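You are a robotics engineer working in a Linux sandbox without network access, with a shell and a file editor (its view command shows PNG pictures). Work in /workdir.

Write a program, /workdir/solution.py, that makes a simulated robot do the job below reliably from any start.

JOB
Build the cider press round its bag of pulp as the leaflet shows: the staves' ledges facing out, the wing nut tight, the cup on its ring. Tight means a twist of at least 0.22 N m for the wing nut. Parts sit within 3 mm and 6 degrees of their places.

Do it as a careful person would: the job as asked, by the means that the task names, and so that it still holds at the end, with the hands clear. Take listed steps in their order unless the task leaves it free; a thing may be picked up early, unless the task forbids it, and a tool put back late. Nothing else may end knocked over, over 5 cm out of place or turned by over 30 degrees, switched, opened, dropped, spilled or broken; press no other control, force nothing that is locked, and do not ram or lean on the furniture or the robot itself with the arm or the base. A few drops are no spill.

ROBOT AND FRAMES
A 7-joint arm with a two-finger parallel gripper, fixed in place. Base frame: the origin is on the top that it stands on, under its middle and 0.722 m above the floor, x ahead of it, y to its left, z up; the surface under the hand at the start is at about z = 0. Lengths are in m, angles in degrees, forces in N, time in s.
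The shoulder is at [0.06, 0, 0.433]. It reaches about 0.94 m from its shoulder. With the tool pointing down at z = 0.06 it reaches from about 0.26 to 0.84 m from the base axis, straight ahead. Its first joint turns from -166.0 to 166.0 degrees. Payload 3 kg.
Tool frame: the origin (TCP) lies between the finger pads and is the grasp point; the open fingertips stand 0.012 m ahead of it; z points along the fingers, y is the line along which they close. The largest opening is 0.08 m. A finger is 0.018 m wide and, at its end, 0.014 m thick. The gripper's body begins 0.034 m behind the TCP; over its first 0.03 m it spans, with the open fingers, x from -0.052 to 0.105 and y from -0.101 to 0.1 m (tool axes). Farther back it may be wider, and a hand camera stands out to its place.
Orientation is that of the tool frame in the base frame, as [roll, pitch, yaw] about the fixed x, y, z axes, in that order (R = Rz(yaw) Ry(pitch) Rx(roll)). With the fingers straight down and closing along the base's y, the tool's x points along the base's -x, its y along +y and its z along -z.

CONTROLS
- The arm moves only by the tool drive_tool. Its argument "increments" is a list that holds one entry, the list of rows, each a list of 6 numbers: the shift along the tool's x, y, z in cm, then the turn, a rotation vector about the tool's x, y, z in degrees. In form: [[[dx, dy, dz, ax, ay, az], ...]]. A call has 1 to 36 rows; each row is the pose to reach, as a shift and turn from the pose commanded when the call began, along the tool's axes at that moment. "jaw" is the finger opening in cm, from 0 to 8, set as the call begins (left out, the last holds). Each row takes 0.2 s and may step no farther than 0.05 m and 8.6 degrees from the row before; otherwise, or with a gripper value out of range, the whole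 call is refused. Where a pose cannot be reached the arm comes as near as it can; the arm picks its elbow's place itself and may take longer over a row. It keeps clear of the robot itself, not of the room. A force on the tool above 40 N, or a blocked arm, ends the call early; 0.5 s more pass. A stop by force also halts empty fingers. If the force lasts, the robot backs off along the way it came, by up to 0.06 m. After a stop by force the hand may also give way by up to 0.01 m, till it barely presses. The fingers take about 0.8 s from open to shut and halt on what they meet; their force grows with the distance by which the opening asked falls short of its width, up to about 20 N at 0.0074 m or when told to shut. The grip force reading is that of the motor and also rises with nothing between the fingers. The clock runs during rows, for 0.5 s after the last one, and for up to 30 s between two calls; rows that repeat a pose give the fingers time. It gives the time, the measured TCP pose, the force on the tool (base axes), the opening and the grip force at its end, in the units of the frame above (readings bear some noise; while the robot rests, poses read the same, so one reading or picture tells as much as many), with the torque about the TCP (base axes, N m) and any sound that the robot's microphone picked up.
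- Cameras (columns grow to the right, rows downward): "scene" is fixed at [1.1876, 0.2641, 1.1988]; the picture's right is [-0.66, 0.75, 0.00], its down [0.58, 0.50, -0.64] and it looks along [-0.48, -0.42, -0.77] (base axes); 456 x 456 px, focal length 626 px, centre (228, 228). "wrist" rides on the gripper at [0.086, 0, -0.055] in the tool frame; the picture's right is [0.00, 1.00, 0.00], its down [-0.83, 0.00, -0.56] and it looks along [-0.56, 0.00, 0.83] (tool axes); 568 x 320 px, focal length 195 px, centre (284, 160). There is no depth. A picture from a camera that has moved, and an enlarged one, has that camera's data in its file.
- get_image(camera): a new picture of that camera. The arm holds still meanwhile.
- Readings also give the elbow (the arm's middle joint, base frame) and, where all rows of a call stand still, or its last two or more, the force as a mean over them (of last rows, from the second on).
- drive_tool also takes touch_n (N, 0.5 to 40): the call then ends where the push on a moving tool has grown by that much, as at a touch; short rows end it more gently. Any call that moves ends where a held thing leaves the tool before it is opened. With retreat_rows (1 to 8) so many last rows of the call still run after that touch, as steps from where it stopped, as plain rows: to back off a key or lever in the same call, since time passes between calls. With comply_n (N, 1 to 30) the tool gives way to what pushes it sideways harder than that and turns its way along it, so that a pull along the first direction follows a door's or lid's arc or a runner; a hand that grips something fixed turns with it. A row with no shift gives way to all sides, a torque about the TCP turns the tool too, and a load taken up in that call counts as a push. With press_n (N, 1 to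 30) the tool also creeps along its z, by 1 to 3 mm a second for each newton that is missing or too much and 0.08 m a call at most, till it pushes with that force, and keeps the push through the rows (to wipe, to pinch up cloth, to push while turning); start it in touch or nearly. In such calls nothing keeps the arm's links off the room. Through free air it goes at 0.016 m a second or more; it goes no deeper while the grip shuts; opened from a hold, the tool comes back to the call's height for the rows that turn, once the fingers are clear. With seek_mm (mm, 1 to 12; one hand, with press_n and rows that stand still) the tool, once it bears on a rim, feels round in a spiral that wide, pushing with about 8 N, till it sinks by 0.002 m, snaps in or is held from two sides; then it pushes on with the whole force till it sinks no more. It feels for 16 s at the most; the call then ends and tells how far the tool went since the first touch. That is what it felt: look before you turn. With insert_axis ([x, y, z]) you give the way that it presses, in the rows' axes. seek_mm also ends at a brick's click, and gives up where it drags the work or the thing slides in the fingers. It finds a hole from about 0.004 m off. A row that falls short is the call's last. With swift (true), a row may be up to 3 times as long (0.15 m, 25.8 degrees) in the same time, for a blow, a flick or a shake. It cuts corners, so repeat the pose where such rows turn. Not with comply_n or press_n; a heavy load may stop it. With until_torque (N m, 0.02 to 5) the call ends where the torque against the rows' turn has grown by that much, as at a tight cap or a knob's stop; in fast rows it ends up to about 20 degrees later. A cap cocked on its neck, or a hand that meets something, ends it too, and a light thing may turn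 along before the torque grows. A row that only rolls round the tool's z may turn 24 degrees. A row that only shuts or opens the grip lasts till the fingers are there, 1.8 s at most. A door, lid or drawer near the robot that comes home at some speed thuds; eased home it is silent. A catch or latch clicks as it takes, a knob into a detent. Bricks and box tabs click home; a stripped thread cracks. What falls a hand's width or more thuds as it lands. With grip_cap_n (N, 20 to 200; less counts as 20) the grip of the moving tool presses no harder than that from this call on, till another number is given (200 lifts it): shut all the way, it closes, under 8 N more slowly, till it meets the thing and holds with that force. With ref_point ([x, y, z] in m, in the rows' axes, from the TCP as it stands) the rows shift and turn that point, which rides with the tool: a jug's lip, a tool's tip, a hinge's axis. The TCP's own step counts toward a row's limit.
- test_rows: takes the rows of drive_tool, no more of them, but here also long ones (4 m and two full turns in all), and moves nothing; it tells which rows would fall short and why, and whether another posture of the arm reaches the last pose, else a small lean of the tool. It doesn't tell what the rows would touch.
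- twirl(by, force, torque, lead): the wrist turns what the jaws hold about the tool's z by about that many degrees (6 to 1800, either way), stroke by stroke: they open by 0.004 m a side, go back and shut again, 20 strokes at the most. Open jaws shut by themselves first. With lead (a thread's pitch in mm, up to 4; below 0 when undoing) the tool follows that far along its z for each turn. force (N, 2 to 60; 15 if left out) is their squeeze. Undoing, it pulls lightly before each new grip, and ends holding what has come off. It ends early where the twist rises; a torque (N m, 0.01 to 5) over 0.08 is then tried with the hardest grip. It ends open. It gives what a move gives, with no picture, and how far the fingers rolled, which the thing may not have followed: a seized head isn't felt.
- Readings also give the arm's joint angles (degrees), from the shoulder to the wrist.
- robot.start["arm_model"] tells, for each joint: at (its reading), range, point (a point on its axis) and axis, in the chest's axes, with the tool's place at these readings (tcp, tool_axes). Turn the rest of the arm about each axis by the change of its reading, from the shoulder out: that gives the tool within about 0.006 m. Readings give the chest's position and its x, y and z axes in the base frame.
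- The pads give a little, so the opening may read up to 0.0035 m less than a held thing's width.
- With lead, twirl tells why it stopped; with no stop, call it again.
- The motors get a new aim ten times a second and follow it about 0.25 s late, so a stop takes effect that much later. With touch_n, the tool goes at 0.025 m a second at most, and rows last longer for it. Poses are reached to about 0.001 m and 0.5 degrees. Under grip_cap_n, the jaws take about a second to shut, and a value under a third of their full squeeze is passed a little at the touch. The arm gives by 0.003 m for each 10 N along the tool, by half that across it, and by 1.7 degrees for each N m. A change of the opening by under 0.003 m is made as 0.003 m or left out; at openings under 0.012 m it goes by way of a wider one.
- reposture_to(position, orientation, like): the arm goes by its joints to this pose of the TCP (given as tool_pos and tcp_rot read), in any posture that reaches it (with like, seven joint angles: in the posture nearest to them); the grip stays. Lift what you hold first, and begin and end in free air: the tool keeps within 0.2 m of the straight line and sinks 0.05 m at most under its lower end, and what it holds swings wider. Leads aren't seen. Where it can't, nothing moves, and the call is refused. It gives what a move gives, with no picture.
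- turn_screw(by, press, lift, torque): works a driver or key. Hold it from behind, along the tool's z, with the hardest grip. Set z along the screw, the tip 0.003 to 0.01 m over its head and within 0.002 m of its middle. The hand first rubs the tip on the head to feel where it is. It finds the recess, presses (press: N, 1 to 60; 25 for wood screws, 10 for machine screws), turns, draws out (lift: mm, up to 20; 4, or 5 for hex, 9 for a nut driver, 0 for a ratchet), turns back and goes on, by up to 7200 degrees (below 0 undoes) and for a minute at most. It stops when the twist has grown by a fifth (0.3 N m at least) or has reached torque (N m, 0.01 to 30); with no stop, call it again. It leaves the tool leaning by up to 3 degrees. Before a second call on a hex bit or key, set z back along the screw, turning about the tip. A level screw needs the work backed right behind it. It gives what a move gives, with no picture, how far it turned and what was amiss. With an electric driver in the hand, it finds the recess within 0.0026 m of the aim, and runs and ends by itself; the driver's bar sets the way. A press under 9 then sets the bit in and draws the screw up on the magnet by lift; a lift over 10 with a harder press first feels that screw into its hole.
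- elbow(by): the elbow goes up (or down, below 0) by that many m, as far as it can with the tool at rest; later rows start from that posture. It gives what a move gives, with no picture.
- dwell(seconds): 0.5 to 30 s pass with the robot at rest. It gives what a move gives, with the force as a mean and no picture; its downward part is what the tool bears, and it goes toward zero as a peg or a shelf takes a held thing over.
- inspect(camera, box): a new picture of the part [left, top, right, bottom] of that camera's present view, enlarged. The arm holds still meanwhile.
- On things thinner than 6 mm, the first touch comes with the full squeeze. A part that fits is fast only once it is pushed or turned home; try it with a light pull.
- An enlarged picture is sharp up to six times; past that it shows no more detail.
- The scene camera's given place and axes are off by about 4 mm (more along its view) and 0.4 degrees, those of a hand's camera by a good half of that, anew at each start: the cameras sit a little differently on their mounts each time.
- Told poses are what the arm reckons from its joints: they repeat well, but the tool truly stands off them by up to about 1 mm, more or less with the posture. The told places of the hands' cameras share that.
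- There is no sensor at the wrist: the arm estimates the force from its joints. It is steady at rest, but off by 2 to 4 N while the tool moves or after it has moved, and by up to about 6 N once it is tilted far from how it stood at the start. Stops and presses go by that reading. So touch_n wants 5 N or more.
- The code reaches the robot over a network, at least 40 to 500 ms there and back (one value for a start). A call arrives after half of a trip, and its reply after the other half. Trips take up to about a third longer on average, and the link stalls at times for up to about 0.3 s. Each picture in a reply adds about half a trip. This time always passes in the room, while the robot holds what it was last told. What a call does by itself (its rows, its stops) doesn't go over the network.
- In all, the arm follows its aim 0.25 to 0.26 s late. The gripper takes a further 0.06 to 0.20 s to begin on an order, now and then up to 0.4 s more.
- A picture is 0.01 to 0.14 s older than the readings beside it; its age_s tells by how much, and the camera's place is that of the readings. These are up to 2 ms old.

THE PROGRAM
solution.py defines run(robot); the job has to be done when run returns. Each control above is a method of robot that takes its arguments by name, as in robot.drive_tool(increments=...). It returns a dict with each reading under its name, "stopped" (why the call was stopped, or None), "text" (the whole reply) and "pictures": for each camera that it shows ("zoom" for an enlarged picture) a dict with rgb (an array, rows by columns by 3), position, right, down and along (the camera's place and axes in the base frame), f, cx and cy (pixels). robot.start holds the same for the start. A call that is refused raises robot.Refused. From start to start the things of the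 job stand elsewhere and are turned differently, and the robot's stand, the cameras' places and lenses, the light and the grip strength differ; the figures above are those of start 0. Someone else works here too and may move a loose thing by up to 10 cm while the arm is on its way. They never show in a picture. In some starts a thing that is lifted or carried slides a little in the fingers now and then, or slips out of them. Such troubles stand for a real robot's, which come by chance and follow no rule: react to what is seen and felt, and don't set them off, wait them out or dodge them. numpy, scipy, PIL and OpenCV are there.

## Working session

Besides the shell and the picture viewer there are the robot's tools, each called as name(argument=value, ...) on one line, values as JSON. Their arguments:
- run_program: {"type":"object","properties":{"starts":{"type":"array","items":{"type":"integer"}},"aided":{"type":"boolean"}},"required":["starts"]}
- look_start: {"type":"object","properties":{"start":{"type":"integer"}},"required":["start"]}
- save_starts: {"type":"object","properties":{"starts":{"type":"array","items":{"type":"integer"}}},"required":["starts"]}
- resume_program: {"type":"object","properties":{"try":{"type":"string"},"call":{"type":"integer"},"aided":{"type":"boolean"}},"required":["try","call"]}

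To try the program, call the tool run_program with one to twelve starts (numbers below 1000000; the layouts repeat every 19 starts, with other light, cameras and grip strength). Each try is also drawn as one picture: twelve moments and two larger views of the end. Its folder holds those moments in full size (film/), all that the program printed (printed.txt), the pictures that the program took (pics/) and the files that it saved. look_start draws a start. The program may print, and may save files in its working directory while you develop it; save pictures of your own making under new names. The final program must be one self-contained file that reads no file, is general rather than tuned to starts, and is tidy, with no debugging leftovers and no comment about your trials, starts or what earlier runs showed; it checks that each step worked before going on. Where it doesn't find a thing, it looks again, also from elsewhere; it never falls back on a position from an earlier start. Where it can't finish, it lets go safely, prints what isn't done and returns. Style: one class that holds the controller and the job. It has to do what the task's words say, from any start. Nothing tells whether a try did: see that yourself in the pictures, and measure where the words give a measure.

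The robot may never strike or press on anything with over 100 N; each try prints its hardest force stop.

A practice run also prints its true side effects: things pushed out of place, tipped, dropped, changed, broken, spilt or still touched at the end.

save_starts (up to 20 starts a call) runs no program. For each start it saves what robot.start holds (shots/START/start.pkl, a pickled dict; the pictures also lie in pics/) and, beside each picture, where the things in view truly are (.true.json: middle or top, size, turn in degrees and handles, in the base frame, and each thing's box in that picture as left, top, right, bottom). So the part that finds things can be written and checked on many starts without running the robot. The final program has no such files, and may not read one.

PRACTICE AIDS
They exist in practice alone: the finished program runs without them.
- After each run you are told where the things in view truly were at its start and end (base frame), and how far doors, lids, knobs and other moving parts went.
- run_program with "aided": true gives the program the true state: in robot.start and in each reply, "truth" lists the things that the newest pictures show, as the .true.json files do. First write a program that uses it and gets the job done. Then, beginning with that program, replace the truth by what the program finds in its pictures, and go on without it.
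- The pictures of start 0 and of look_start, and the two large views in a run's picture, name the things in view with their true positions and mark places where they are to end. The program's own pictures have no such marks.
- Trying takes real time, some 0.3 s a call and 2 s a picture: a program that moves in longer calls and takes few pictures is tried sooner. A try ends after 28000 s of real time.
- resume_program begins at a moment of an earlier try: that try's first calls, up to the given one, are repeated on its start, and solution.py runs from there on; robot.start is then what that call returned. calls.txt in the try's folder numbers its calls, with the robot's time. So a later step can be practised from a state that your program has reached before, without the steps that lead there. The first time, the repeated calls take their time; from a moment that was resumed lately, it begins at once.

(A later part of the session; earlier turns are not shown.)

run_program(starts=[63,64,65,66,67,68,69,70,71,72,73,74])

```text
start 63: the program ran to its end; ended at 1593 s after 969 calls; force stops 0; side effects: none; picture: runs/028_start63/film.png
truly, at the start (base frame, m): press stand middle [0.3, 0.395, 0.12], turned -91.0 degrees; stave middle [0.302, 0.827, 0.062], turned -75.0 degrees; stave middle [0.147, 0.577, 0.062], turned -9.0 degrees; stave middle [0.143, 0.413, 0.062], turned -104.0 degrees; stave middle [0.181, 0.556, 0.062], turned 90.0 degrees; stave middle [0.075, 0.525, 0.016], turned -55.0 degrees; stave middle [0.303, 0.713, 0.062], turned -108.0 degrees; stave middle [0.4, 0.555, 0.062], turned -39.0 degrees; stave middle [0.175, 0.499, 0.062], turned 7.0 degrees; hoop middle [0.45, 0.708, 0.017], turned -117.0 degrees; half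 plate middle [0.14, 0.255, 0.023], turned -107.0 degrees; half plate middle [0.207, 0.122, 0.023], turned -91.0 degrees; packing block middle [0.392, 0.153, 0.019], turned -91.0 degrees; packing block middle [0.328, 0.134, 0.019], turned 129.0 degrees; iron disc middle [0.186, 0.033, 0.015], turned -91.0 degrees; enamel cup middle [0.145, 0.33, 0.027], turned -177.0 degrees
truly, at the end (base frame, m): press stand middle [0.301, 0.395, 0.12], turned -91.0 degrees; stave middle [0.344, 0.464, 0.128], turned 135.0 degrees; stave middle [0.241, 0.423, 0.128], turned -91.0 degrees; stave middle [0.343, 0.379, 0.128], turned 44.0 degrees; stave middle [0.302, 0.482, 0.128], turned 179.0 degrees; stave middle [0.259, 0.465, 0.128], turned -136.0 degrees; stave middle [0.3, 0.362, 0.128], turned -1.0 degrees; stave middle [0.362, 0.421, 0.128], turned 89.0 degrees; stave middle [0.258, 0.38, 0.128], turned -46.0 degrees; hoop middle [0.301, 0.421, 0.166], turned 89.0 degrees; half plate middle [0.301, 0.452, 0.169], turned 89.0 degrees; half plate middle [0.301, 0.392, 0.169], turned -91.0 degrees; packing block middle [0.284, 0.423, 0.193], turned 90.0 degrees; packing block middle [0.319, 0.422, 0.193], turned -90.0 degrees; iron disc middle [0.302, 0.421, 0.209], turned 10.0 degrees; enamel cup middle [0.3, 0.305, 0.045], turned -56.0 degrees
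Setback: the stave slipped out of the fingers.
Setback: the stave slid in the fingers.
Setback: the fingers did not come down on a disc as they should.
The press is built and its wing nut is tight.

start 64: the program ran to its end; ended at 1286 s after 946 calls; force stops 0; side effects: none; picture: runs/028_start64/film.png
truly, at the start (base frame, m): press stand middle [0.349, 0.124, 0.119], turned -153.0 degrees; stave middle [0.744, 0.32, 0.062], turned -99.0 degrees; stave middle [0.509, 0.303, 0.062], turned 143.0 degrees; stave middle [0.49, 0.04, 0.062], turned 36.0 degrees; stave middle [0.537, 0.458, 0.007], turned -149.0 degrees; stave middle [0.698, 0.364, 0.062], turned -131.0 degrees; stave middle [0.529, 0.014, 0.062], turned -32.0 degrees; stave middle [0.673, 0.257, 0.062], turned -56.0 degrees; stave middle [0.523, 0.075, 0.062], turned 97.0 degrees; hoop middle [0.76, 0.129, 0.017], turned 5.0 degrees; half plate middle [0.24, -0.058, 0.023], turned -135.0 degrees; half plate middle [0.182, -0.115, 0.023], turned -135.0 degrees; packing block middle [0.417, -0.101, 0.019], turned 3.0 degrees; packing block middle [0.331, -0.222, 0.019], turned -30.0 degrees; iron disc middle [0.105, -0.164, 0.015], turned -135.0 degrees; enamel cup middle [0.156, -0.25, 0.027], turned -34.0 degrees
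truly, at the end (base frame, m): press stand middle [0.353, 0.127, 0.119], turned -153.0 degrees; stave middle [0.323, 0.112, 0.126], turned -63.0 degrees; stave middle [0.35, 0.194, 0.125], turned -153.0 degrees; stave middle [0.396, 0.197, 0.125], turned 162.0 degrees; stave middle [0.32, 0.159, 0.125], turned -108.0 degrees; stave middle [0.405, 0.086, 0.127], turned 27.0 degrees; stave middle [0.435, 0.121, 0.127], turned 72.0 degrees; stave middle [0.431, 0.167, 0.126], turned 117.0 degrees; stave middle [0.359, 0.082, 0.127], turned -18.0 degrees; hoop middle [0.376, 0.141, 0.164], turned -153.0 degrees; half plate middle [0.35, 0.128, 0.167], turned -153.0 degrees; half plate middle [0.403, 0.154, 0.167], turned 27.0 degrees; packing block middle [0.383, 0.126, 0.192], turned -152.0 degrees; packing block middle [0.366, 0.156, 0.191], turned -153.0 degrees; iron disc middle [0.376, 0.141, 0.207], turned -15.0 degrees; enamel cup middle [0.273, 0.085, 0.044], turned 24.0 degrees
Setback: the hand did not get where it was to go: None.
The press is built and its wing nut is tight.

start 65: the program ran to its end; ended at 1970 s after 1003 calls; force stops 0; side effects: none; picture: runs/028_start65/film.png
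truly, at the start (base frame, m): press stand middle [0.299, 0.347, 0.12], turned -90.0 degrees; stave middle [0.136, 0.78, 0.062], turned -128.0 degrees; stave middle [0.141, 0.672, 0.062], turned -163.0 degrees; stave middle [0.204, 0.812, 0.062], turned 122.0 degrees; stave middle [0.33, 0.568, 0.062], turned -164.0 degrees; stave middle [0.418, 0.543, 0.062], turned 41.0 degrees; stave middle [0.073, 0.464, 0.016], turned -26.0 degrees; stave middle [0.455, 0.426, 0.062], turned -40.0 degrees; stave middle [0.459, 0.619, 0.062], turned -8.0 degrees; hoop middle [0.351, 0.743, 0.017], turned 79.0 degrees; half plate middle [0.12, 0.294, 0.021], turned 89.0 degrees; half plate middle [0.209, 0.074, 0.023], turned -90.0 degrees; packing block middle [0.152, 0.377, 0.019], turned -110.0 degrees; packing block middle [0.389, 0.098, 0.019], turned -105.0 degrees; iron disc middle [0.266, -0.004, 0.015], turned 12.0 degrees; enamel cup middle [0.251, -0.104, 0.027], turned -12.0 degrees
truly, at the end (base frame, m): press stand middle [0.301, 0.347, 0.12], turned -90.0 degrees; stave middle [0.301, 0.314, 0.128], turned 0.0 degrees; stave middle [0.301, 0.435, 0.128], turned 180.0 degrees; stave middle [0.344, 0.418, 0.128], turned 135.0 degrees; stave middle [0.241, 0.375, 0.128], turned -90.0 degrees; stave middle [0.258, 0.332, 0.128], turned -45.0 degrees; stave middle [0.258, 0.418, 0.128], turned -135.0 degrees; stave middle [0.361, 0.375, 0.128], turned 89.0 degrees; hoop middle [0.301, 0.374, 0.166], turned -90.0 degrees; half plate middle [0.301, 0.405, 0.169], turned 90.0 degrees; half plate middle [0.303, 0.344, 0.169], turned -90.0 degrees; packing block middle [0.283, 0.374, 0.193], turned 91.0 degrees; packing block middle [0.32, 0.373, 0.193], turned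 91.0 degrees; iron disc middle [0.302, 0.374, 0.209], turned 63.0 degrees; enamel cup middle [0.252, -0.104, 0.027], turned -12.0 degrees; wing nut middle [0.301, 0.375, 0.228], turned -3.0 degrees
Setback: the stave slipped out of the fingers.
Setback: the stave slipped out of the fingers.
Setback: the hoop slipped out of the fingers.
Setback: the half plate slid in the fingers.
Setback: the wing nut slipped out of the fingers.
Setback: a wing nut does not sit as it should.
Stopped: a wing nut is not to be found.
Not done: wing nut not in its place, cup not in its place, wing nut not tight.

start 66: the program ran to its end; ended at 2358 s after 1261 calls; force stops 0; side effects: none; picture: runs/028_start66/film.png
truly, at the start (base frame, m): press stand middle [0.375, -0.047, 0.12], turned -134.0 degrees; stave middle [0.356, 0.263, 0.016], turned -50.0 degrees; stave middle [0.415, 0.136, 0.062], turned 51.0 degrees; stave middle [0.742, 0.371, 0.007], turned -66.0 degrees; stave middle [0.532, 0.008, 0.062], turned -51.0 degrees; stave middle [0.597, 0.376, 0.062], turned -38.0 degrees; stave middle [0.464, 0.266, 0.062], turned -121.0 degrees; stave middle [0.483, 0.4, 0.007], turned 3.0 degrees; stave middle [0.373, 0.17, 0.062], turned 100.0 degrees; hoop middle [0.697, 0.121, 0.017], turned 22.0 degrees; half plate middle [0.31, 0.129, 0.023], turned 14.0 degrees; half plate middle [0.121, -0.183, 0.023], turned -134.0 degrees; packing block middle [0.381, -0.227, 0.019], turned -136.0 degrees; packing block middle [0.206, -0.009, 0.019], turned 105.0 degrees; iron disc middle [0.037, -0.364, 0.015], turned 141.0 degrees; enamel cup middle [0.092, -0.314, 0.027], turned -56.0 degrees
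truly, at the end (base frame, m): press stand middle [0.375, -0.047, 0.12], turned -134.0 degrees; stave middle [0.393, 0.034, 0.128], turned -178.0 degrees; stave middle [0.395, -0.087, 0.128], turned 1.0 degrees; stave middle [0.334, -0.028, 0.128], turned -88.0 degrees; stave middle [0.35, 0.015, 0.128], turned -134.0 degrees; stave middle [0.352, -0.07, 0.128], turned -44.0 degrees; stave middle [0.436, 0.017, 0.128], turned 136.0 degrees; stave middle [0.438, -0.068, 0.128], turned 46.0 degrees; stave middle [0.454, -0.025, 0.128], turned 91.0 degrees; hoop middle [0.393, -0.027, 0.166], turned -134.0 degrees; half plate middle [0.372, -0.047, 0.169], turned -134.0 degrees; half plate middle [0.415, -0.006, 0.169], turned 46.0 degrees; packing block middle [0.409, -0.041, 0.193], turned 46.0 degrees; packing block middle [0.206, -0.009, 0.019], turned 105.0 degrees; iron disc middle [0.037, -0.364, 0.015], turned 141.0 degrees; enamel cup middle [0.092, -0.314, 0.027], turned -56.0 degrees
Setback: the fingers did not come down on a block as they should.
Setback: a part was not where it had been.
Setback: a part was not where it had been.
Setback: a part was not where it had been.
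Setback: a part was not where it had been.
Setback: a part was not where it had been.
Setback: a part was not where it had been.
Setback: a part was not where it had been.
Setback: a part was not where it had been.
Setback: a part was not where it had been.
Setback: a part was not where it had been.
Setback: a part was not where it had been.
Setback: a part was not where it had been.
Setback: a part was not where it had been.
Setback: a part was not where it had been.
Setback: a part was not where it had been.
Setback: a part was not where it had been.
Setback: a part was not where it had been.
Stopped: there is no way to bring a block to its place.
Not done: block not in its place, disc not in its place, wing nut not in its place, cup not in its place, wing nut not tight.

start 67: the program ran to its end; ended at 1826 s after 1093 calls; force stops 4, the hardest at 40 N; side effects: none; picture: runs/028_start67/film.png
truly, at the start (base frame, m): press stand middle [0.301, 0.333, 0.12], turned -89.0 degrees; stave middle [0.071, 0.777, 0.007], turned 74.0 degrees; stave middle [0.252, 0.684, 0.062], turned 19.0 degrees; stave middle [0.448, 0.606, 0.062], turned -80.0 degrees; stave middle [0.213, 0.507, 0.062], turned -5.0 degrees; stave middle [0.205, 0.79, 0.062], turned 61.0 degrees; stave middle [0.169, 0.435, 0.062], turned -49.0 degrees; stave middle [0.081, 0.346, 0.007], turned 119.0 degrees; stave middle [0.159, 0.236, 0.062], turned 163.0 degrees; hoop middle [0.357, 0.626, 0.017], turned -89.0 degrees; half plate middle [0.213, 0.14, 0.023], turned -89.0 degrees; half plate middle [0.214, 0.058, 0.023], turned -89.0 degrees; packing block middle [0.424, 0.267, 0.019], turned -102.0 degrees; packing block middle [0.145, 0.327, 0.019], turned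 25.0 degrees; iron disc middle [0.195, -0.031, 0.015], turned -89.0 degrees; enamel cup middle [0.372, 0.068, 0.027], turned 93.0 degrees
truly, at the end (base frame, m): press stand middle [0.301, 0.333, 0.12], turned -89.0 degrees; stave middle [0.257, 0.403, 0.128], turned -134.0 degrees; stave middle [0.299, 0.421, 0.128], turned -179.0 degrees; stave middle [0.361, 0.361, 0.128], turned 91.0 degrees; stave middle [0.24, 0.36, 0.128], turned -89.0 degrees; stave middle [0.301, 0.3, 0.128], turned 1.0 degrees; stave middle [0.343, 0.404, 0.128], turned 136.0 degrees; stave middle [0.258, 0.317, 0.128], turned -44.0 degrees; stave middle [0.344, 0.318, 0.128], turned 46.0 degrees; hoop middle [0.3, 0.359, 0.166], turned 91.0 degrees; half plate middle [0.301, 0.331, 0.169], turned -89.0 degrees; half plate middle [0.3, 0.389, 0.169], turned 90.0 degrees; packing block middle [0.283, 0.361, 0.193], turned -89.0 degrees; packing block middle [0.318, 0.36, 0.193], turned 91.0 degrees; iron disc middle [0.3, 0.359, 0.209], turned -16.0 degrees; enamel cup middle [0.372, 0.068, 0.027], turned 93.0 degrees
Setback: the stave slipped out of the fingers.
Setback: the stave slipped out of the fingers.
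Setback: no free way for the arm.
Setback: no free way for the arm.
Setback: no free way for the arm.
Setback: the wing nut slipped out of the fingers.
Stopped: no wing nut could be brought to its place.
Not done: wing nut not in its place, cup not in its place, wing nut not tight.

start 68: the program ran to its end; ended at 1878 s after 1087 calls; force stops 0; side effects: none; picture: runs/028_start68/film.png
truly, at the start (base frame, m): press stand middle [0.504, 0.085, 0.12], turned -136.0 degrees; stave middle [0.572, 0.367, 0.062], turned -58.0 degrees; stave middle [0.617, 0.327, 0.062], turned -130.0 degrees; stave middle [0.684, 0.235, 0.062], turned -38.0 degrees; stave middle [0.713, 0.304, 0.062], turned 49.0 degrees; stave middle [0.851, 0.309, 0.062], turned -169.0 degrees; stave middle [0.458, 0.242, 0.062], turned 29.0 degrees; stave middle [0.554, 0.453, 0.007], turned -152.0 degrees; stave middle [0.757, 0.451, 0.062], turned -22.0 degrees; hoop middle [0.775, 0.159, 0.017], turned 53.0 degrees; half plate middle [0.304, 0.017, 0.023], turned -136.0 degrees; half plate middle [0.244, -0.04, 0.023], turned -136.0 degrees; packing block middle [0.645, 0.039, 0.019], turned 56.0 degrees; packing block middle [0.279, -0.29, 0.019], turned -152.0 degrees; iron disc middle [0.139, -0.175, 0.015], turned 57.0 degrees; enamel cup middle [0.298, 0.133, 0.024], turned 101.0 degrees
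truly, at the end (base frame, m): press stand middle [0.505, 0.086, 0.12], turned -136.0 degrees; stave middle [0.483, 0.148, 0.128], turned -136.0 degrees; stave middle [0.464, 0.106, 0.128], turned -91.0 degrees; stave middle [0.568, 0.147, 0.128], turned 134.0 degrees; stave middle [0.567, 0.062, 0.128], turned 44.0 degrees; stave middle [0.524, 0.045, 0.128], turned -1.0 degrees; stave middle [0.526, 0.165, 0.128], turned 179.0 degrees; stave middle [0.585, 0.104, 0.128], turned 89.0 degrees; stave middle [0.481, 0.063, 0.128], turned -47.0 degrees; hoop middle [0.525, 0.104, 0.166], turned -136.0 degrees; half plate middle [0.547, 0.126, 0.169], turned 44.0 degrees; half plate middle [0.505, 0.084, 0.169], turned -136.0 degrees; packing block middle [0.513, 0.117, 0.193], turned 46.0 degrees; packing block middle [0.538, 0.092, 0.193], turned -135.0 degrees; iron disc middle [0.525, 0.105, 0.209], turned 136.0 degrees; enamel cup middle [0.44, 0.025, 0.045], turned 35.0 degrees
Setback: the stave slipped out of the fingers.
Setback: the stave slipped out of the fingers.
Setback: the stave slipped out of the fingers.
Setback: the stave slid in the fingers.
Setback: the stave slipped out of the fingers.
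Setback: the stave slipped out of the fingers.
Setback: the block slipped out of the fingers.
The press is built and its wing nut is tight.

start 69: the program ran to its end; ended at 1845 s after 1001 calls; force stops 1, the hardest at 40 N; side effects: none; picture: runs/028_start69/film.png
truly, at the start (base frame, m): press stand middle [0.307, 0.265, 0.12], turned -90.0 degrees; stave middle [0.171, 0.611, 0.062], turned 22.0 degrees; stave middle [0.144, 0.462, 0.062], turned 139.0 degrees; stave middle [0.343, 0.432, 0.062], turned 146.0 degrees; stave middle [0.129, 0.26, 0.053], turned -105.0 degrees; stave middle [0.345, 0.495, 0.062], turned -145.0 degrees; stave middle [0.394, 0.438, 0.062], turned -70.0 degrees; stave middle [0.182, 0.377, 0.062], turned -100.0 degrees; stave middle [0.157, 0.298, 0.062], turned -179.0 degrees; hoop middle [0.38, 0.637, 0.017], turned 102.0 degrees; half plate middle [0.218, 0.073, 0.023], turned -90.0 degrees; half plate middle [0.27, -0.19, 0.023], turned -27.0 degrees; packing block middle [0.331, 0.082, 0.019], turned -108.0 degrees; packing block middle [0.169, 0.181, 0.019], turned -128.0 degrees; iron disc middle [0.402, 0.023, 0.015], turned 106.0 degrees; enamel cup middle [0.248, -0.079, 0.027], turned -99.0 degrees
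truly, at the end (base frame, m): press stand middle [0.307, 0.263, 0.12], turned -89.0 degrees; stave middle [0.308, 0.23, 0.128], turned 1.0 degrees; stave middle [0.35, 0.248, 0.128], turned 46.0 degrees; stave middle [0.246, 0.288, 0.128], turned -89.0 degrees; stave middle [0.265, 0.246, 0.128], turned -43.0 degrees; stave middle [0.367, 0.292, 0.128], turned 91.0 degrees; stave middle [0.305, 0.35, 0.128], turned -179.0 degrees; stave middle [0.348, 0.334, 0.128], turned 137.0 degrees; stave middle [0.263, 0.332, 0.128], turned -134.0 degrees; hoop middle [0.307, 0.29, 0.166], turned -88.0 degrees; half plate middle [0.306, 0.32, 0.169], turned 91.0 degrees; half plate middle [0.308, 0.261, 0.169], turned -88.0 degrees; packing block middle [0.324, 0.29, 0.193], turned 91.0 degrees; packing block middle [0.288, 0.29, 0.193], turned 91.0 degrees; iron disc middle [0.307, 0.289, 0.209], turned 49.0 degrees; enamel cup middle [0.309, 0.173, 0.045], turned 141.0 degrees
Setback: the block slipped out of the fingers.
The press is built and its wing nut is tight.

start 70: the program ran to its end; ended at 1383 s after 911 calls; force stops 0; side effects: none; picture: runs/028_start70/film.png
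truly, at the start (base frame, m): press stand middle [0.324, 0.294, 0.12], turned -1.0 degrees; stave middle [0.184, 0.434, 0.062], turned 101.0 degrees; stave middle [0.151, 0.703, 0.062], turned 179.0 degrees; stave middle [0.22, 0.632, 0.062], turned 64.0 degrees; stave middle [0.357, 0.533, 0.062], turned -84.0 degrees; stave middle [0.141, 0.651, 0.062], turned -10.0 degrees; stave middle [0.377, 0.593, 0.062], turned -111.0 degrees; stave middle [0.438, 0.428, 0.062], turned 111.0 degrees; stave middle [0.152, 0.799, 0.062], turned 37.0 degrees; hoop middle [0.363, 0.745, 0.017], turned 75.0 degrees; half plate middle [0.216, 0.143, 0.023], turned -90.0 degrees; half plate middle [0.302, -0.116, 0.023], turned 0.0 degrees; packing block middle [0.398, -0.073, 0.019], turned 149.0 degrees; packing block middle [0.161, 0.279, 0.019], turned -87.0 degrees; iron disc middle [0.197, -0.027, 0.015], turned -90.0 degrees; enamel cup middle [0.286, 0.005, 0.027], turned 47.0 degrees
truly, at the end (base frame, m): press stand middle [0.325, 0.295, 0.12], turned -1.0 degrees; stave middle [0.339, 0.252, 0.128], turned 44.0 degrees; stave middle [0.298, 0.356, 0.128], turned 179.0 degrees; stave middle [0.296, 0.236, 0.128], turned -1.0 degrees; stave middle [0.255, 0.34, 0.128], turned -136.0 degrees; stave middle [0.341, 0.338, 0.128], turned 134.0 degrees; stave middle [0.237, 0.297, 0.128], turned -91.0 degrees; stave middle [0.254, 0.254, 0.128], turned -46.0 degrees; stave middle [0.358, 0.295, 0.128], turned 89.0 degrees; hoop middle [0.296, 0.296, 0.166], turned 179.0 degrees; half plate middle [0.268, 0.297, 0.169], turned 179.0 degrees; half plate middle [0.327, 0.296, 0.169], turned -1.0 degrees; packing block middle [0.298, 0.314, 0.193], turned -1.0 degrees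; packing block middle [0.297, 0.278, 0.193], turned 180.0 degrees; iron disc middle [0.298, 0.296, 0.209], turned 22.0 degrees; enamel cup middle [0.413, 0.293, 0.045], turned 83.0 degrees
Setback: the half plate slid in the fingers.
Setback: the fingers did not come down on a block as they should.
Setback: the hand has too little room at a disc.
Setback: the hand has too little room at a disc.
Setback: the cup slipped out of the fingers.
Setback: a part was not where it had been.
The press is built and its wing nut is tight.

start 71: the program ran to its end; ended at 1442 s after 850 calls; force stops 0; side effects: none; picture: runs/028_start71/film.png
truly, at the start (base frame, m): press stand middle [0.517, 0.089, 0.12], turned -134.0 degrees; stave middle [0.619, 0.295, 0.062], turned 150.0 degrees; stave middle [0.502, 0.256, 0.062], turned -168.0 degrees; stave middle [0.435, 0.331, 0.016], turned -85.0 degrees; stave middle [0.731, 0.102, 0.062], turned -117.0 degrees; stave middle [0.618, 0.222, 0.062], turned 116.0 degrees; stave middle [0.791, 0.428, 0.062], turned 69.0 degrees; stave middle [0.662, 0.025, 0.062], turned -51.0 degrees; stave middle [0.378, 0.271, 0.007], turned 36.0 degrees; hoop middle [0.828, 0.286, 0.017], turned 54.0 degrees; half plate middle [0.322, 0.117, 0.023], turned -111.0 degrees; half plate middle [0.333, -0.022, 0.023], turned -58.0 degrees; packing block middle [0.373, -0.061, 0.019], turned -134.0 degrees; packing block middle [0.411, -0.098, 0.019], turned -134.0 degrees; iron disc middle [0.342, -0.173, 0.015], turned -15.0 degrees; enamel cup middle [0.479, -0.109, 0.027], turned -111.0 degrees
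truly, at the end (base frame, m): press stand middle [0.517, 0.088, 0.12], turned -134.0 degrees; stave middle [0.579, 0.066, 0.128], turned 46.0 degrees; stave middle [0.493, 0.15, 0.128], turned -134.0 degrees; stave middle [0.536, 0.168, 0.128], turned -179.0 degrees; stave middle [0.494, 0.064, 0.128], turned -44.0 degrees; stave middle [0.578, 0.151, 0.128], turned 136.0 degrees; stave middle [0.537, 0.047, 0.128], turned 1.0 degrees; stave middle [0.597, 0.108, 0.128], turned 91.0 degrees; stave middle [0.476, 0.107, 0.128], turned -89.0 degrees; hoop middle [0.535, 0.107, 0.166], turned -135.0 degrees; half plate middle [0.516, 0.088, 0.169], turned -134.0 degrees; half plate middle [0.558, 0.129, 0.169], turned 46.0 degrees; packing block middle [0.525, 0.121, 0.193], turned 45.0 degrees; packing block middle [0.549, 0.096, 0.193], turned 44.0 degrees; iron disc middle [0.537, 0.108, 0.209], turned -155.0 degrees; enamel cup middle [0.454, 0.024, 0.045], turned -4.0 degrees
The press is built and its wing nut is tight.

start 72: the program ran to its end; ended at 879 s after 489 calls; force stops 0; side effects: none; picture: runs/028_start72/film.png
truly, at the start (base frame, m): press stand middle [0.307, 0.345, 0.12], turned -90.0 degrees; stave middle [0.077, 0.735, 0.007], turned -104.0 degrees; stave middle [0.25, 0.807, 0.062], turned 68.0 degrees; stave middle [0.149, 0.773, 0.062], turned 136.0 degrees; stave middle [0.302, 0.543, 0.062], turned -130.0 degrees; stave middle [0.385, 0.731, 0.062], turned -172.0 degrees; stave middle [0.43, 0.474, 0.062], turned 12.0 degrees; stave middle [0.194, 0.772, 0.062], turned 58.0 degrees; stave middle [0.445, 0.399, 0.062], turned 140.0 degrees; hoop middle [0.443, 0.593, 0.017], turned 11.0 degrees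; half plate middle [0.217, 0.154, 0.023], turned -90.0 degrees; half plate middle [0.272, -0.085, 0.023], turned -80.0 degrees; packing block middle [0.356, 0.154, 0.019], turned -19.0 degrees; packing block middle [0.436, 0.196, 0.019], turned -84.0 degrees; iron disc middle [0.168, 0.247, 0.015], turned -70.0 degrees; enamel cup middle [0.28, 0.003, 0.027], turned -90.0 degrees
truly, at the end (base frame, m): press stand middle [0.307, 0.346, 0.12], turned -90.0 degrees; stave middle [0.35, 0.416, 0.128], turned 135.0 degrees; stave middle [0.237, 0.89, 0.007], turned -13.0 degrees; stave middle [0.368, 0.373, 0.128], turned 90.0 degrees; stave middle [0.264, 0.416, 0.128], turned -135.0 degrees; stave middle [0.35, 0.33, 0.128], turned 44.0 degrees; stave middle [0.307, 0.434, 0.128], turned 180.0 degrees; stave middle [0.307, 0.313, 0.128], turned 0.0 degrees; stave middle [0.247, 0.373, 0.128], turned -90.0 degrees; hoop middle [0.443, 0.593, 0.017], turned 11.0 degrees; half plate middle [0.217, 0.154, 0.023], turned -90.0 degrees; half plate middle [0.272, -0.085, 0.023], turned -80.0 degrees; packing block middle [0.356, 0.154, 0.019], turned -19.0 degrees; iron disc middle [0.168, 0.247, 0.015], turned -70.0 degrees; enamel cup middle [0.28, 0.003, 0.027], turned -90.0 degrees; wing nut middle [0.387, -0.095, 0.022], turned 103.0 degrees
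Setback: the stave slipped out of the fingers.
Setback: the stave slipped out of the fingers.
Setback: the stave slipped out of the fingers.
Setback: the fingers did not come down on a stave as they should.
Stopped: there is no way to bring a stave to its place.
Not done: stave not in its place, hoop not in its place, half plate not in its place, half plate not in its place, block not in its place, block not in its place, disc not in its place, wing nut not in its place, cup not in its place, wing nut not tight.

start 73: the program ran to its end; ended at 1324 s after 897 calls; force stops 0; side effects: none; picture: runs/028_start73/film.png
truly, at the start (base frame, m): press stand middle [0.296, 0.34, 0.12], turned -91.0 degrees; stave middle [0.141, 0.632, 0.062], turned 146.0 degrees; stave middle [0.184, 0.809, 0.062], turned 52.0 degrees; stave middle [0.273, 0.493, 0.062], turned -116.0 degrees; stave middle [0.431, 0.427, 0.062], turned -36.0 degrees; stave middle [0.222, 0.576, 0.062], turned -58.0 degrees; stave middle [0.339, 0.771, 0.062], turned 22.0 degrees; stave middle [0.141, 0.543, 0.062], turned 32.0 degrees; stave middle [0.266, 0.778, 0.062], turned 115.0 degrees; hoop middle [0.425, 0.619, 0.017], turned -50.0 degrees; half plate middle [0.142, 0.334, 0.023], turned 7.0 degrees; half plate middle [0.226, 0.108, 0.023], turned 172.0 degrees; packing block middle [0.294, 0.132, 0.019], turned -91.0 degrees; packing block middle [0.39, 0.16, 0.019], turned 36.0 degrees; iron disc middle [0.179, -0.02, 0.015], turned -91.0 degrees; enamel cup middle [0.265, -0.119, 0.027], turned -17.0 degrees
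truly, at the end (base frame, m): press stand middle [0.296, 0.34, 0.12], turned -91.0 degrees; stave middle [0.298, 0.427, 0.128], turned 179.0 degrees; stave middle [0.358, 0.366, 0.128], turned 88.0 degrees; stave middle [0.339, 0.324, 0.128], turned 44.0 degrees; stave middle [0.254, 0.325, 0.128], turned -46.0 degrees; stave middle [0.237, 0.368, 0.128], turned -91.0 degrees; stave middle [0.295, 0.307, 0.128], turned -1.0 degrees; stave middle [0.341, 0.409, 0.128], turned 134.0 degrees; stave middle [0.255, 0.41, 0.128], turned -137.0 degrees; hoop middle [0.297, 0.366, 0.166], turned 88.0 degrees; half plate middle [0.296, 0.338, 0.169], turned -92.0 degrees; half plate middle [0.297, 0.397, 0.169], turned 89.0 degrees; packing block middle [0.279, 0.368, 0.193], turned 89.0 degrees; packing block middle [0.315, 0.367, 0.193], turned -91.0 degrees; iron disc middle [0.297, 0.366, 0.209], turned -120.0 degrees; enamel cup middle [0.294, 0.25, 0.045], turned -71.0 degrees
Setback: a part was not where it had been.
Setback: the half plate slid in the fingers.
Setback: the hand did not get where it was to go: None.
The press is built and its wing nut is tight.

start 74: the program ran to its end; ended at 2082 s after 1182 calls; force stops 0; side effects: none; picture: runs/028_start74/film.png
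truly, at the start (base frame, m): press stand middle [0.299, 0.348, 0.12], turned -90.0 degrees; stave middle [0.181, 0.775, 0.062], turned -155.0 degrees; stave middle [0.161, 0.699, 0.062], turned 162.0 degrees; stave middle [0.29, 0.772, 0.062], turned 180.0 degrees; stave middle [0.337, 0.516, 0.062], turned 5.0 degrees; stave middle [0.234, 0.501, 0.062], turned -32.0 degrees; stave middle [0.282, 0.808, 0.062], turned -99.0 degrees; stave middle [0.067, 0.77, 0.007], turned -98.0 degrees; stave middle [0.171, 0.368, 0.062], turned -118.0 degrees; hoop middle [0.422, 0.695, 0.017], turned -108.0 degrees; half plate middle [0.209, 0.156, 0.023], turned -90.0 degrees; half plate middle [0.122, 0.27, 0.021], turned 128.0 degrees; packing block middle [0.301, 0.14, 0.019], turned -90.0 degrees; packing block middle [0.281, -0.017, 0.019], turned -166.0 degrees; iron disc middle [0.256, -0.104, 0.015], turned 113.0 degrees; enamel cup middle [0.406, -0.031, 0.027], turned 100.0 degrees
truly, at the end (base frame, m): press stand middle [0.3, 0.35, 0.12], turned -90.0 degrees; stave middle [0.3, 0.317, 0.128], turned 0.0 degrees; stave middle [0.36, 0.378, 0.128], turned 91.0 degrees; stave middle [0.343, 0.335, 0.128], turned 45.0 degrees; stave middle [0.3, 0.438, 0.128], turned -180.0 degrees; stave middle [0.342, 0.42, 0.128], turned 135.0 degrees; stave middle [0.257, 0.335, 0.128], turned -45.0 degrees; stave middle [0.257, 0.42, 0.128], turned -135.0 degrees; stave middle [0.239, 0.378, 0.128], turned -90.0 degrees; hoop middle [0.299, 0.378, 0.166], turned 90.0 degrees; half plate middle [0.299, 0.347, 0.169], turned -90.0 degrees; half plate middle [0.299, 0.407, 0.169], turned 91.0 degrees; packing block middle [0.318, 0.379, 0.193], turned 90.0 degrees; packing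 block middle [0.283, 0.378, 0.193], turned 90.0 degrees; iron disc middle [0.3, 0.379, 0.209], turned 168.0 degrees; enamel cup middle [0.3, 0.262, 0.045], turned 176.0 degrees
Setback: the stave slipped out of the fingers.
Setback: the stave slipped out of the fingers.
Setback: a part was not where it had been.
Setback: a part was not where it had been.
Setback: a part was not where it had been.
Setback: the stave slipped out of the fingers.
Setback: the hoop slid in the fingers.
Setback: the hoop slipped out of the fingers.
Setback: the half plate slipped out of the fingers.
Setback: the cup slid in the fingers.
The press is built and its wing nut is tight.
```

```bash
cd /workdir; L=runs/028_start65/log.txt; n=$(grep -n "^== .*wing nut" $L | head -1 | cut -d: -f1); tail -n +$n $L | grep -v -E "round|swing off|likeness|^wing nut" | awk '/\[view/{printf " %s",$2; next}{printf "\n%s",substr($0,1,210)}' | head -50
```

```text
== 1228 wing nut seat [378.6 -40.8   9. ][   0.     0.  -116.9] grip [ 0.  0. 20.][180.   0.   0.] [ -10.   42.   -5.  133. -143.   -6.   66.] [-43. -12. 104. 147.  22.  32.  72.] 1.0 cpu 78
  confirm wing nut [378.3 -41.1   9. ][   0.    0. -117.] moved [0.0004, 0.093] support 0.8 76.65 208]
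  confirm wing nut [378.2 -41.1   9. ][   0.    0. -117.] moved [0.0002, 0.0076] support 0.85 147.24 209]
  feel None short [ 0.64  0.74 -0.  ] force [-1.3 -1.3 -2.1]
  gripped 0.0286 0.03 23.3 [-1.9 -1.  -1.9]
  STOP 1253.7 stopped in row 6: the held thing left the tool; the commanded pose is now the measured one 0.0 [-0.7 -0.4 -2. ]
Setback: the wing nut slipped out of the fingers.
  search wing nut 4 [['[366.8 -33.7   9. ][ 0.   0.  62.5]', 0.83]] 210] 211] 212] 213]
== 1276 wing nut seat [366.8 -33.7   9. ][ 0.   0.  62.5] grip [ 0.  0. 20.][180.   0.   0.] [ -1.  42.   4. 135. 143.  -4. -24.] [-43. -12. 104. 147.  22.  32.  72.] 1.0 cpu 80
  confirm wing nut [367.2 -33.1   9. ][ 0.   0.  62.4] moved [0.0007, 0.1] support 0.82 76.68 214]
  confirm wing nut [367.2 -33.1   9. ][ 0.   0.  62.4] moved [0.0, 0.0015] support 0.84 147.36 215]
  feel None short [ 0.02  0.17 -0.3 ] force [ 0.9 -0.2 -0.2]
  gripped 0.0286 0.03 23.1 [0.6 0.6 0. ]
  held wing nut change [-0.1   0.14 -0.1   0.02 -2.12  0.7 ] support [0.76, 0.76] 58.37 0.0286 216]
  drop seat caution 1.0 room 0.0128 [-44. -12. 104. 147.  22.  32.  72.]
refused [-32.8   8.   41.2 146.6 142.1 -22.4 -26. ] [-24.27  -2.93  58.11 146.48  81.82   8.53  23.  ] 2
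  held wing nut change [ 0.03 -0.09  0.01 -1.17  2.03  2.96] support [0.77, 0.77] 58.32 0.0286 217]
  stand moved [-0.58 -0.54 -0.05 -0.58  1.05 -3.06] support 0.84 192.61 218]
  held wing nut change [-0.07 -0.13  0.01  3.65 -0.    4.78] support [0.74, 0.76] 58.33 0.0286 219]
  stand moved [ 0.66  0.23  0.14 -0.15 -1.75  7.38] support 0.81 171.34 220]
  line up [ 0.25 -0.17 -0.31] [-0.1   0.08 -1.06]
  held wing nut change [ 0.02  0.01 -0.01  0.08 -0.67  0.08] support [0.75, 0.77] 58.34 0.0286 221]
  stand moved [-0.4  -0.05 -0.    0.12  0.24  1.33] support 0.83 166.64 222]
  line up [ 0.33 -0.42  0.02] [-0.11  0.12  0.24]
  feel stopped in row 13: TOUCH short [0.24 0.89 4.4 ] force [-0.1  0.8 -3.2]
  seated? [0.62 0.51 0.4 ] 0 0
    turned False [ 0.3  2.1 -4.3] [-0.13 -0.05  0.06] -107.7 0.0286
    turned False [-2.8  0.2 -4.7] [ 0.17 -0.26  0.11] -62.9 0.0286
    turned False [-1.6 -2.  -5.2] [0.27 0.14 0.13] -18.2 0.0286
    turned False [-2.1 -3.6 -2.2] [ 0.24  0.01 -0.01] 26.7 0.0286
    turned False [-0.9 -0.8 -4.1] [ 0.06  0.16 -0.02] 71.6 0.0286
    turned False [-0.8  3.9 -5.5] [-0.03  0.06  0.06] 100.2 0.0286
  stand moved [ 0.07  0.13 -0.41 -0.03  1.12 -7.55] support 0.81 219.23 223] 224]
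  in seat [ -0.6  -0.9 215.3][  -0.1   -0.6 -130.4] [0.76, 0.42] 76.73
  stand moved [ 0.26 -0.14 -0.13  0.36 -0.67  1.18] support 0.81 210.34 225] 226]
  in seat [  0.9   0.4 214.9][   0.     0.2 -130.7] [0.83, 0.38, 0.32, 0.26] 78.64
  feel None short [1.02 0.22 0.1 ] force [-0.4  0.7 -2.2]
    turned False [-1.8 -2.1  0. ] [ 0.24  0.18 -0.06] -36.5 0.0286
    turned False [-4.6 -4.4 -0.9] [0.15 0.22 0.06] 8.7 0.0286
    turned False [-10.7   2.2   0.9] [ 0.09 -0.17 -0.02] 53.7 0.0286
    turned False [-5.2  3.  -1.4] [0.07 0.04 0.06] 99.1 0.0286
  stand moved [ 0.03 -0.02  0.21  0.14  0.15  0.12] support 0.78 200.08 227] 228]
  in seat [  0.9   0.6 214.1][ 0.  -0.3 49.3] [0.78, 0.38, 0.41, 0.31] 70.42
  feel None short [0.95 1.03 0.31] force [-0.4  1.4 -0.2]
    turned False [-1.7 -1.7  0.2] [0.04 0.06 0.04] -36.2 0.0283
    turned False [-6.2 -5.6  1.5] [0.25 0.39 0.08] 8.7 0.0283
    turned False [-9.  -1.5 -1.3] [ 0.32  0.04 -0.04] 53.3 0.0286
    turned False [-4.5  0.4 -1.6] [ 0.22  0.02 -0.02] 99.0 0.0286
  stand moved [ 0.19  0.02  0.09  0.   -0.2  -0.88] support 0.78 201.85 229] 230]
```

```bash
cd /workdir; L=runs/028_start67/log.txt; n=$(grep -n "^== .*wing nut" $L | head -1 | cut -d: -f1); tail -n +$n $L | grep -E "^==|STOP|Setback|Stopped|search|dragged" | cut -c1-200 | head -64
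```

```text
== 1208 wing nut seat [359.3 -91.1   9. ][  0.    0.  105.2] grip [ 0.  0. 20.][180.   0.   0.] [-12.  42.   4. 134. 144.  -5. -78.] [ -36.  -14.   96.  149.   27.   32. -144.] 1.0 cpu 190
  STOP 1229.4 the held thing left the tool; the commanded pose is now the measured one 0.0 [-0.7  0.7 -0.4]
Setback: the wing nut slipped out of the fingers.
  search wing nut 4 [['[455.3 -86.    5.7][ 0.   0.1 97.8]', 0.54]]
== 1277 wing nut DRAG [438.6 -88.1  24. ][-90.   0. -82.] to [412.2 -64.5  53.6][ 180.   40. -118.] 0.012 [ -45.   40.   20.  133.   33.   37. -156.] 1.0
  dragged None [ 5.9 -2.7 12.9]
  search wing nut 4 [['[410.8 -68.9  24. ][90.   0.  81.5]', 0.79]]
== 1329 wing nut DRAG [410.8 -68.9  24. ][90.   0.  81.5] to [436.5 -64.1  53.6][180.  -40.   81.5] 0.012 [-51.  39.  26. 142.  53.  27.  18.] 1.0
  dragged None [-2.8 -0.9  7. ]
== 1368 wing nut DRAG [416.4 -67.   24. ][90.   0.  81.8] to [ 421.4 -106.7   53.7][178.1   9.  -14.3] 0.08 [ -14.   32.   -4.  148.   -3.    9. -180.] 1.0
  dragged None [-4.3 -2.  13.6]
== 1394 wing nut DRAG [419.2 -59.6  24. ][90.  -0.  81.6] to [420.4 -30.1  58.7][ 167.5   -6.9 -140.1] 0.04 [-11.  31.   3. 149.   7.  15. -54.] 1.0
  dragged None [-2.5 -0.8 10.2]
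== 1420 wing nut DRAG [424.6 -54.5  24. ][90.  -0.  83.1] to [422.4   4.5  62.6][ 167.6   -4.6 -163.9] 0.08 [-16.  31.  13. 150.  22.   9. -42.] 1.0
  dragged None [-0.5 -1.9  7.5]
== 1440 wing nut DRAG [425.3 -42.5  24. ][90.  -0.  84.2] to [418.  -76.7  56.9][-174.7  -10.5  160.1] 0.08 [-12.  31.  -3. 147. -13.  12.  18.] 1.0
  dragged None [-0.3 -2.2  9.8]
== 1463 wing nut DRAG [425.2 -30.4  24. ][90.  -0.  83.5] to [417.6 -45.4  54.9][-174.9   -9.8  161.1] 0.04 [ -6.  32.  -4. 149.  -8.  10.  18.] 1.0
  dragged None [-0.9 -1.5 10.3]
== 1483 wing nut DRAG [425.1 -17.4  24. ][90. -0. 83.] to [422.1 -12.8  52.2][-175.7   -3.4  158.7] 0.0 [ -9.  33.  -3. 149. -44.   3.  54.] 1.0
  dragged None [-0.9 -3.3 12.6]
== 1505 wing nut DRAG [425.   -6.1  24. ][90.  -0.  83.6] to [413.8  51.3  68.8][ 160.4   -5.4 -163.9] 0.08 [-23.  31.  23. 150.  25.  13. -42.] 1.0
  STOP 1524.6 stopped in row 4: the force on the tool passed its limit at 40 N (the readings are from after the stop); the commanded pose is now the measured one 0.0802 [0.2 0.1 0.1]
  dragged stopped in row 4: the force on the tool passed its limit at 40 N (the readings are from after the stop); the commanded pose is now the measured one [0.2 0.1 0.1]
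== 1526 wing nut DRAG [425.2  -0.9  24. ][90.  -0.  82.9] to [421.2 -36.9  60.8][-170.2   -8.5  172.5] 0.08 [  4.  31. -11. 149. -23.  10.  24.] 1.0
  dragged None [ 0.3 -1.5 10.3]
== 1549 wing nut DRAG [425.6  13.1  24. ][90.  -0.  83.1] to [426.5  13.9  52.3][-173.7   -1.4 -176.4] 0.0 [  9.  34. -15. 149. -49.  -2.  42.] 1.0
  dragged None [ 0.8 -2.8 10.6]
== 1570 wing nut DRAG [425.6  24.8  24. ][90.  -0.  82.5] to [422.3  85.6  60.5][ 170.3   -6.8 -165.3] 0.08 [ -3.  31.  12. 149.  18.   8. -24.] 1.0
  dragged None [-1.7 -4.3  9.3]
== 1591 wing nut DRAG [424.8  36.1  24. ][90.  -0.  83.1] to [413.7   6.1  65.8][-163.8   -3.3  161.2] 0.08 [ 16.  30. -15. 150. -34.  11.  54.] 1.0
  dragged None [-0.4 -6.4 12.5]
== 1613 wing nut DRAG [423.   46.9  24. ][90.  -0.  83.6] to [426.   47.2  52.9][-173.    -4.4 -168.6] 0.0 [ 10.  33. -10. 148. -46.   3.  36.] 1.0
  STOP 1631.3 stopped in row 4: the force on the tool passed its limit at 40 N (the readings are from after the stop); the commanded pose is now the measured one 0.0 [-0.1  2.   1.8]
  dragged stopped in row 4: the force on the tool passed its limit at 40 N (the readings are from after the stop); the commanded pose is now the measured one [-0.1  2.   1.8]
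== 1633 wing nut DRAG [423.5  53.1  24. ][90.  -0.  83.1] to [417.1  40.1  58.9][-166.3   -3.5  163.9] 0.04 [ 16.  31. -12. 149. -33.  10.  54.] 1.0
  dragged None [ 1.1 -6.5 10.4]
== 1654 wing nut DRAG [423.6  63.1  24. ][90.  -0.  83.4] to [432.4 111.3  52.8][176.8  -1.5 167.6] 0.04 [ 12.  35.   9. 147.  44.  -3. -12.] 1.0
  dragged None [-0.4 -2.6  7.9]
== 1676 wing nut DRAG [423.3  76.1  24. ][90.  -0.  83.4] to [416.7 139.   60.3][ 170.4   -5.6 -169.2] 0.08 [  5.  32.  14. 148.  31.   5. -24.] 1.0
  dragged None [-0.5 -1.6  6.8]
== 1698 wing nut DRAG [424.6  88.4  24. ][90. -0. 83.] to [425.7  89.7  52.9][-174.6   -6.9  178.6] 0.0 [ 16.  33.  -4. 148. -11.   7.  24.] 1.0
  dragged None [ 0.8 -6.4 12.4]
== 1720 wing nut DRAG [424.3  98.7  24. ][90. -0. 83.] to [417.3 153.1  51.9][ 179.1   -3.  -160.6] 0.08 [ 24.  34.   2. 148.  24.   1. -18.] 1.0
  dragged None [-1.7 -4.4  9.4]
== 1742 wing nut DRAG [424.5 111.8  24. ][90.  -0.  83.2] to [425.9 178.   56.2][ 174.6   -3.5 -178.8] 0.08 [ 12.  34.  11. 147.  14.   0.   6.] 1.0
  dragged None [-1.  -4.7  8.4]
== 1762 wing nut DRAG [425.3 120.9  24. ][90.  -0.  84.1] to [430.  121.1  52.4][-174.    -2.6 -173.5] 0.0 [ 21.  34.  -8. 147. -28.   3.  36.] 1.0
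  STOP 1781.6 stopped in row 4: the force on the tool passed its limit at 40 N (the readings are from after the stop); the commanded pose is now the measured one 0.0 [ 0.  -1.5  2.5]
  dragged stopped in row 4: the force on the tool passed its limit at 40 N (the readings are from after the stop); the commanded pose is now the measured one [ 0.  -1.5  2.5]
== 1784 wing nut DRAG [426.9 132.5  24. ][90.  -0.  83.1] to [417.3 194.1  58.4][ 172.3   -4.3 -164.5] 0.08 [ 14.  34.  12. 146.  21.   4. -12.] 1.0
  STOP 1802.5 stopped in row 4: the force on the tool passed its limit at 40 N (the readings are from after the stop); the commanded pose is now the measured one 0.0798 [-0.5 -1.4  0. ]
  dragged stopped in row 4: the force on the tool passed its limit at 40 N (the readings are from after the stop); the commanded pose is now the measured one [-0.5 -1.4  0. ]
== 1804 wing nut DRAG [427.1 137.9  24. ][90.  -0.  82.7] to [414.8 191.8  50.9][ 179.7   -0.4 -149.3] 0.08 [ 30.  35.   2. 147.  24.  -2. -24.] 1.0
  dragged None [ 1.1 -3.2  9.2]
Stopped: no wing nut could be brought to its place.
```

```bash
cd /workdir; export OMP_NUM_THREADS=1 OPENBLAS_NUM_THREADS=1; L=runs/028_start65/log.txt; n=$(grep -n "does not sit" $L | head -1 | cut -d: -f1); tail -n +$((n-16)) $L | grep -v -E "round|swing off|likeness|turned" | awk '/\[view/{printf " %s",$2; next}{printf "\n%s",substr($0,1,250)}' | head -34; grep -n -A12 "search wing nut" runs/028_start67/log.txt | head -16 | cut -c1-200;  grep -n -A3 "^== 1277" runs/028_start67/log.txt | cut -c1-100; ls runs/028_start67/state*| tail -2
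```

```text
  stand moved [ 0.22  0.1  -0.06  0.01  0.15  0.64] support 0.76 203.95 245] 246]
  in seat [  1.2   0.9 206.9][  -0.1    0.6 -129.9] [0.79, 0.37, 0.4, 0.33] 71.08
  feel None short [0.05 0.54 0.74] force [ 0.4 -1.4  0.8]
  stand moved [ 0.24 -0.27 -0.03  0.18 -0.13 -0.43] support 0.78 206.1 247] 248]
  in seat [  1.    0.7 206.2][ 0.1 -0.4 50.2] [0.27, 0.36, 0.36, 0.34] 66.16
Setback: a wing nut does not sit as it should.
wing nut [] [[0.04, False], [0.15, False], [0.04, False], [0.03, False]]
  search wing nut 4 [] 249] 250] 251] 252]
wing nut [] [[0.16, False], [0.19, False], [0.07, False], [0.06, False], [0.04, False], [0.06, False], [0.13, False]]
  search wing nut 4 [] 253] 254] 255] 256]
wing nut [] [[0.14, False], [0.19, False], [0.2, False], [0.18, False], [0.24, False], [0.2, False], [0.27, False], [0.16, False], [0.15, False], [0.18, False], [0.16, False], [0.18, False], [0.21, False]]
  search wing nut 16 [['[-41.  221.3  14.9][86.5 -3.8  1.3]', 0.32]] 257] 258] 259] 260]
wing nut [] [[0.15, False], [0.12, False], [0.15, False], [0.06, False], [0.05, False], [0.07, False], [0.07, False], [0.04, False], [0.06, False], [0.1, False], [0.02, False], [0.1, False], [0.06, False]]
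  close look wing nut 2 [] 261] 262]
wing nut [] [[0.16, False], [0.19, False], [0.19, False], [0.17, False], [0.18, False], [0.2, False], [0.15, False], [0.14, False], [0.17, False], [0.23, False], [0.24, False], [0.16, False], [0.22, False]]
  search wing nut 16 [['[ 45.8 221.2  19.3][83.3  1.2 -0.6]', 0.36]] 263] 264] 265] 266]
wing nut [] [[0.07, False], [0.13, False], [0.04, False], [0.08, False], [0.11, False], [0.04, False], [0.05, False], [0.07, False], [0.05, False], [0.06, False], [0.05, False], [0.05, False], [0.05, False]]
  close look wing nut 4 [] 267] 268] 269] 270]
Stopped: a wing nut is not to be found.
Not done: wing nut not in its place, cup not in its place, wing nut not tight.
## state 15 time 1969.0 cpu 189736:  search wing nut 4 [['[455.3 -86.    5.7][ 0.   0.1 97.8]', 0.54]]
737-   [view 213]
738-   [view 214]
739-   [view 215]
740-   [view 216]
741-   swing off 10.96 [ -32.    3.   33.  147.  -32.   40. -120.] [ -43.    4.   44.  147.  -33.   40. -120.] None
742-   swing off 4.76 [-35.   5.   4. 146.  31.  44. -54.] [-40.   5.   8. 146.  30.  44. -54.] None
743-wing nut [0.53] [[0.12, True], [0.16, True], [0.14, False], [0.11, False], [0.13, False], [0.22, True], [0.1, False], [0.12, False], [0.09, True], [0.1, False], [0.1, True], [0.12, False]]
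744-  close look wing nut 4 [['[438.6 -88.1  24. ][-90.   0. -82.]', 0.86]]
745-   [view 217]
746-   [view 218]
747-   [view 219]
748-   [view 220]
--
762:  search wing nut 4 [['[410.8 -68.9  24. ][90.   0.  81.5]', 0.79]]
763-   [view 224]
749:== 1277 wing nut DRAG [438.6 -88.1  24. ][-90.   0. -82.] to [412.2 -64.5  53.6][ 180.   40. -11
750-    round cup [0.37 0.07 0.01] [0.0011, 0.12] 0.72 60.75
751-  confirm wing nut [438.9 -89.5  24. ][-90.   0. -82.] moved [0.0014, 0.0234] support 0.76 45.12
752-   [view 221]
runs/028_start67/state14.pk
runs/028_start67/state15.pk
```

```bash
cd /workdir; export OMP_NUM_THREADS=1 OPENBLAS_NUM_THREADS=1; python3 dev/t_views.py 028_start65 3 0.75 246 248 -248 249 -250 -251; cp pics/views.png pics/a.png; python3 dev/t_views.py 028_start67 3 0.75 217 218 219; cp pics/views.png pics/b.png; python3 -c "
import cv2,numpy as np
cv2.imwrite('pics/views.png',np.vstack([cv2.imread('pics/a.png'),cv2.imread('pics/b.png')]))"; grep -n -B9 "in seat \[  1.    0.7 206.2" runs/028_start65/log.txt | grep turned
```

```text
830-    turned False [-2.4 -1.4  0.2] [-0.15  0.15  0.03] -37.2 0.0286
831-    turned False [-2.9 -0.4 -3.3] [0.52 0.51 0.1 ] 7.4 0.0286
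832-    turned False [-3.8  0.6 -0.2] [0.07 0.05 0.22] 52.7 0.0286
833-    turned False [0.7 2.4 0.2] [-0.11  0.08  0.32] 97.3 0.0286
```

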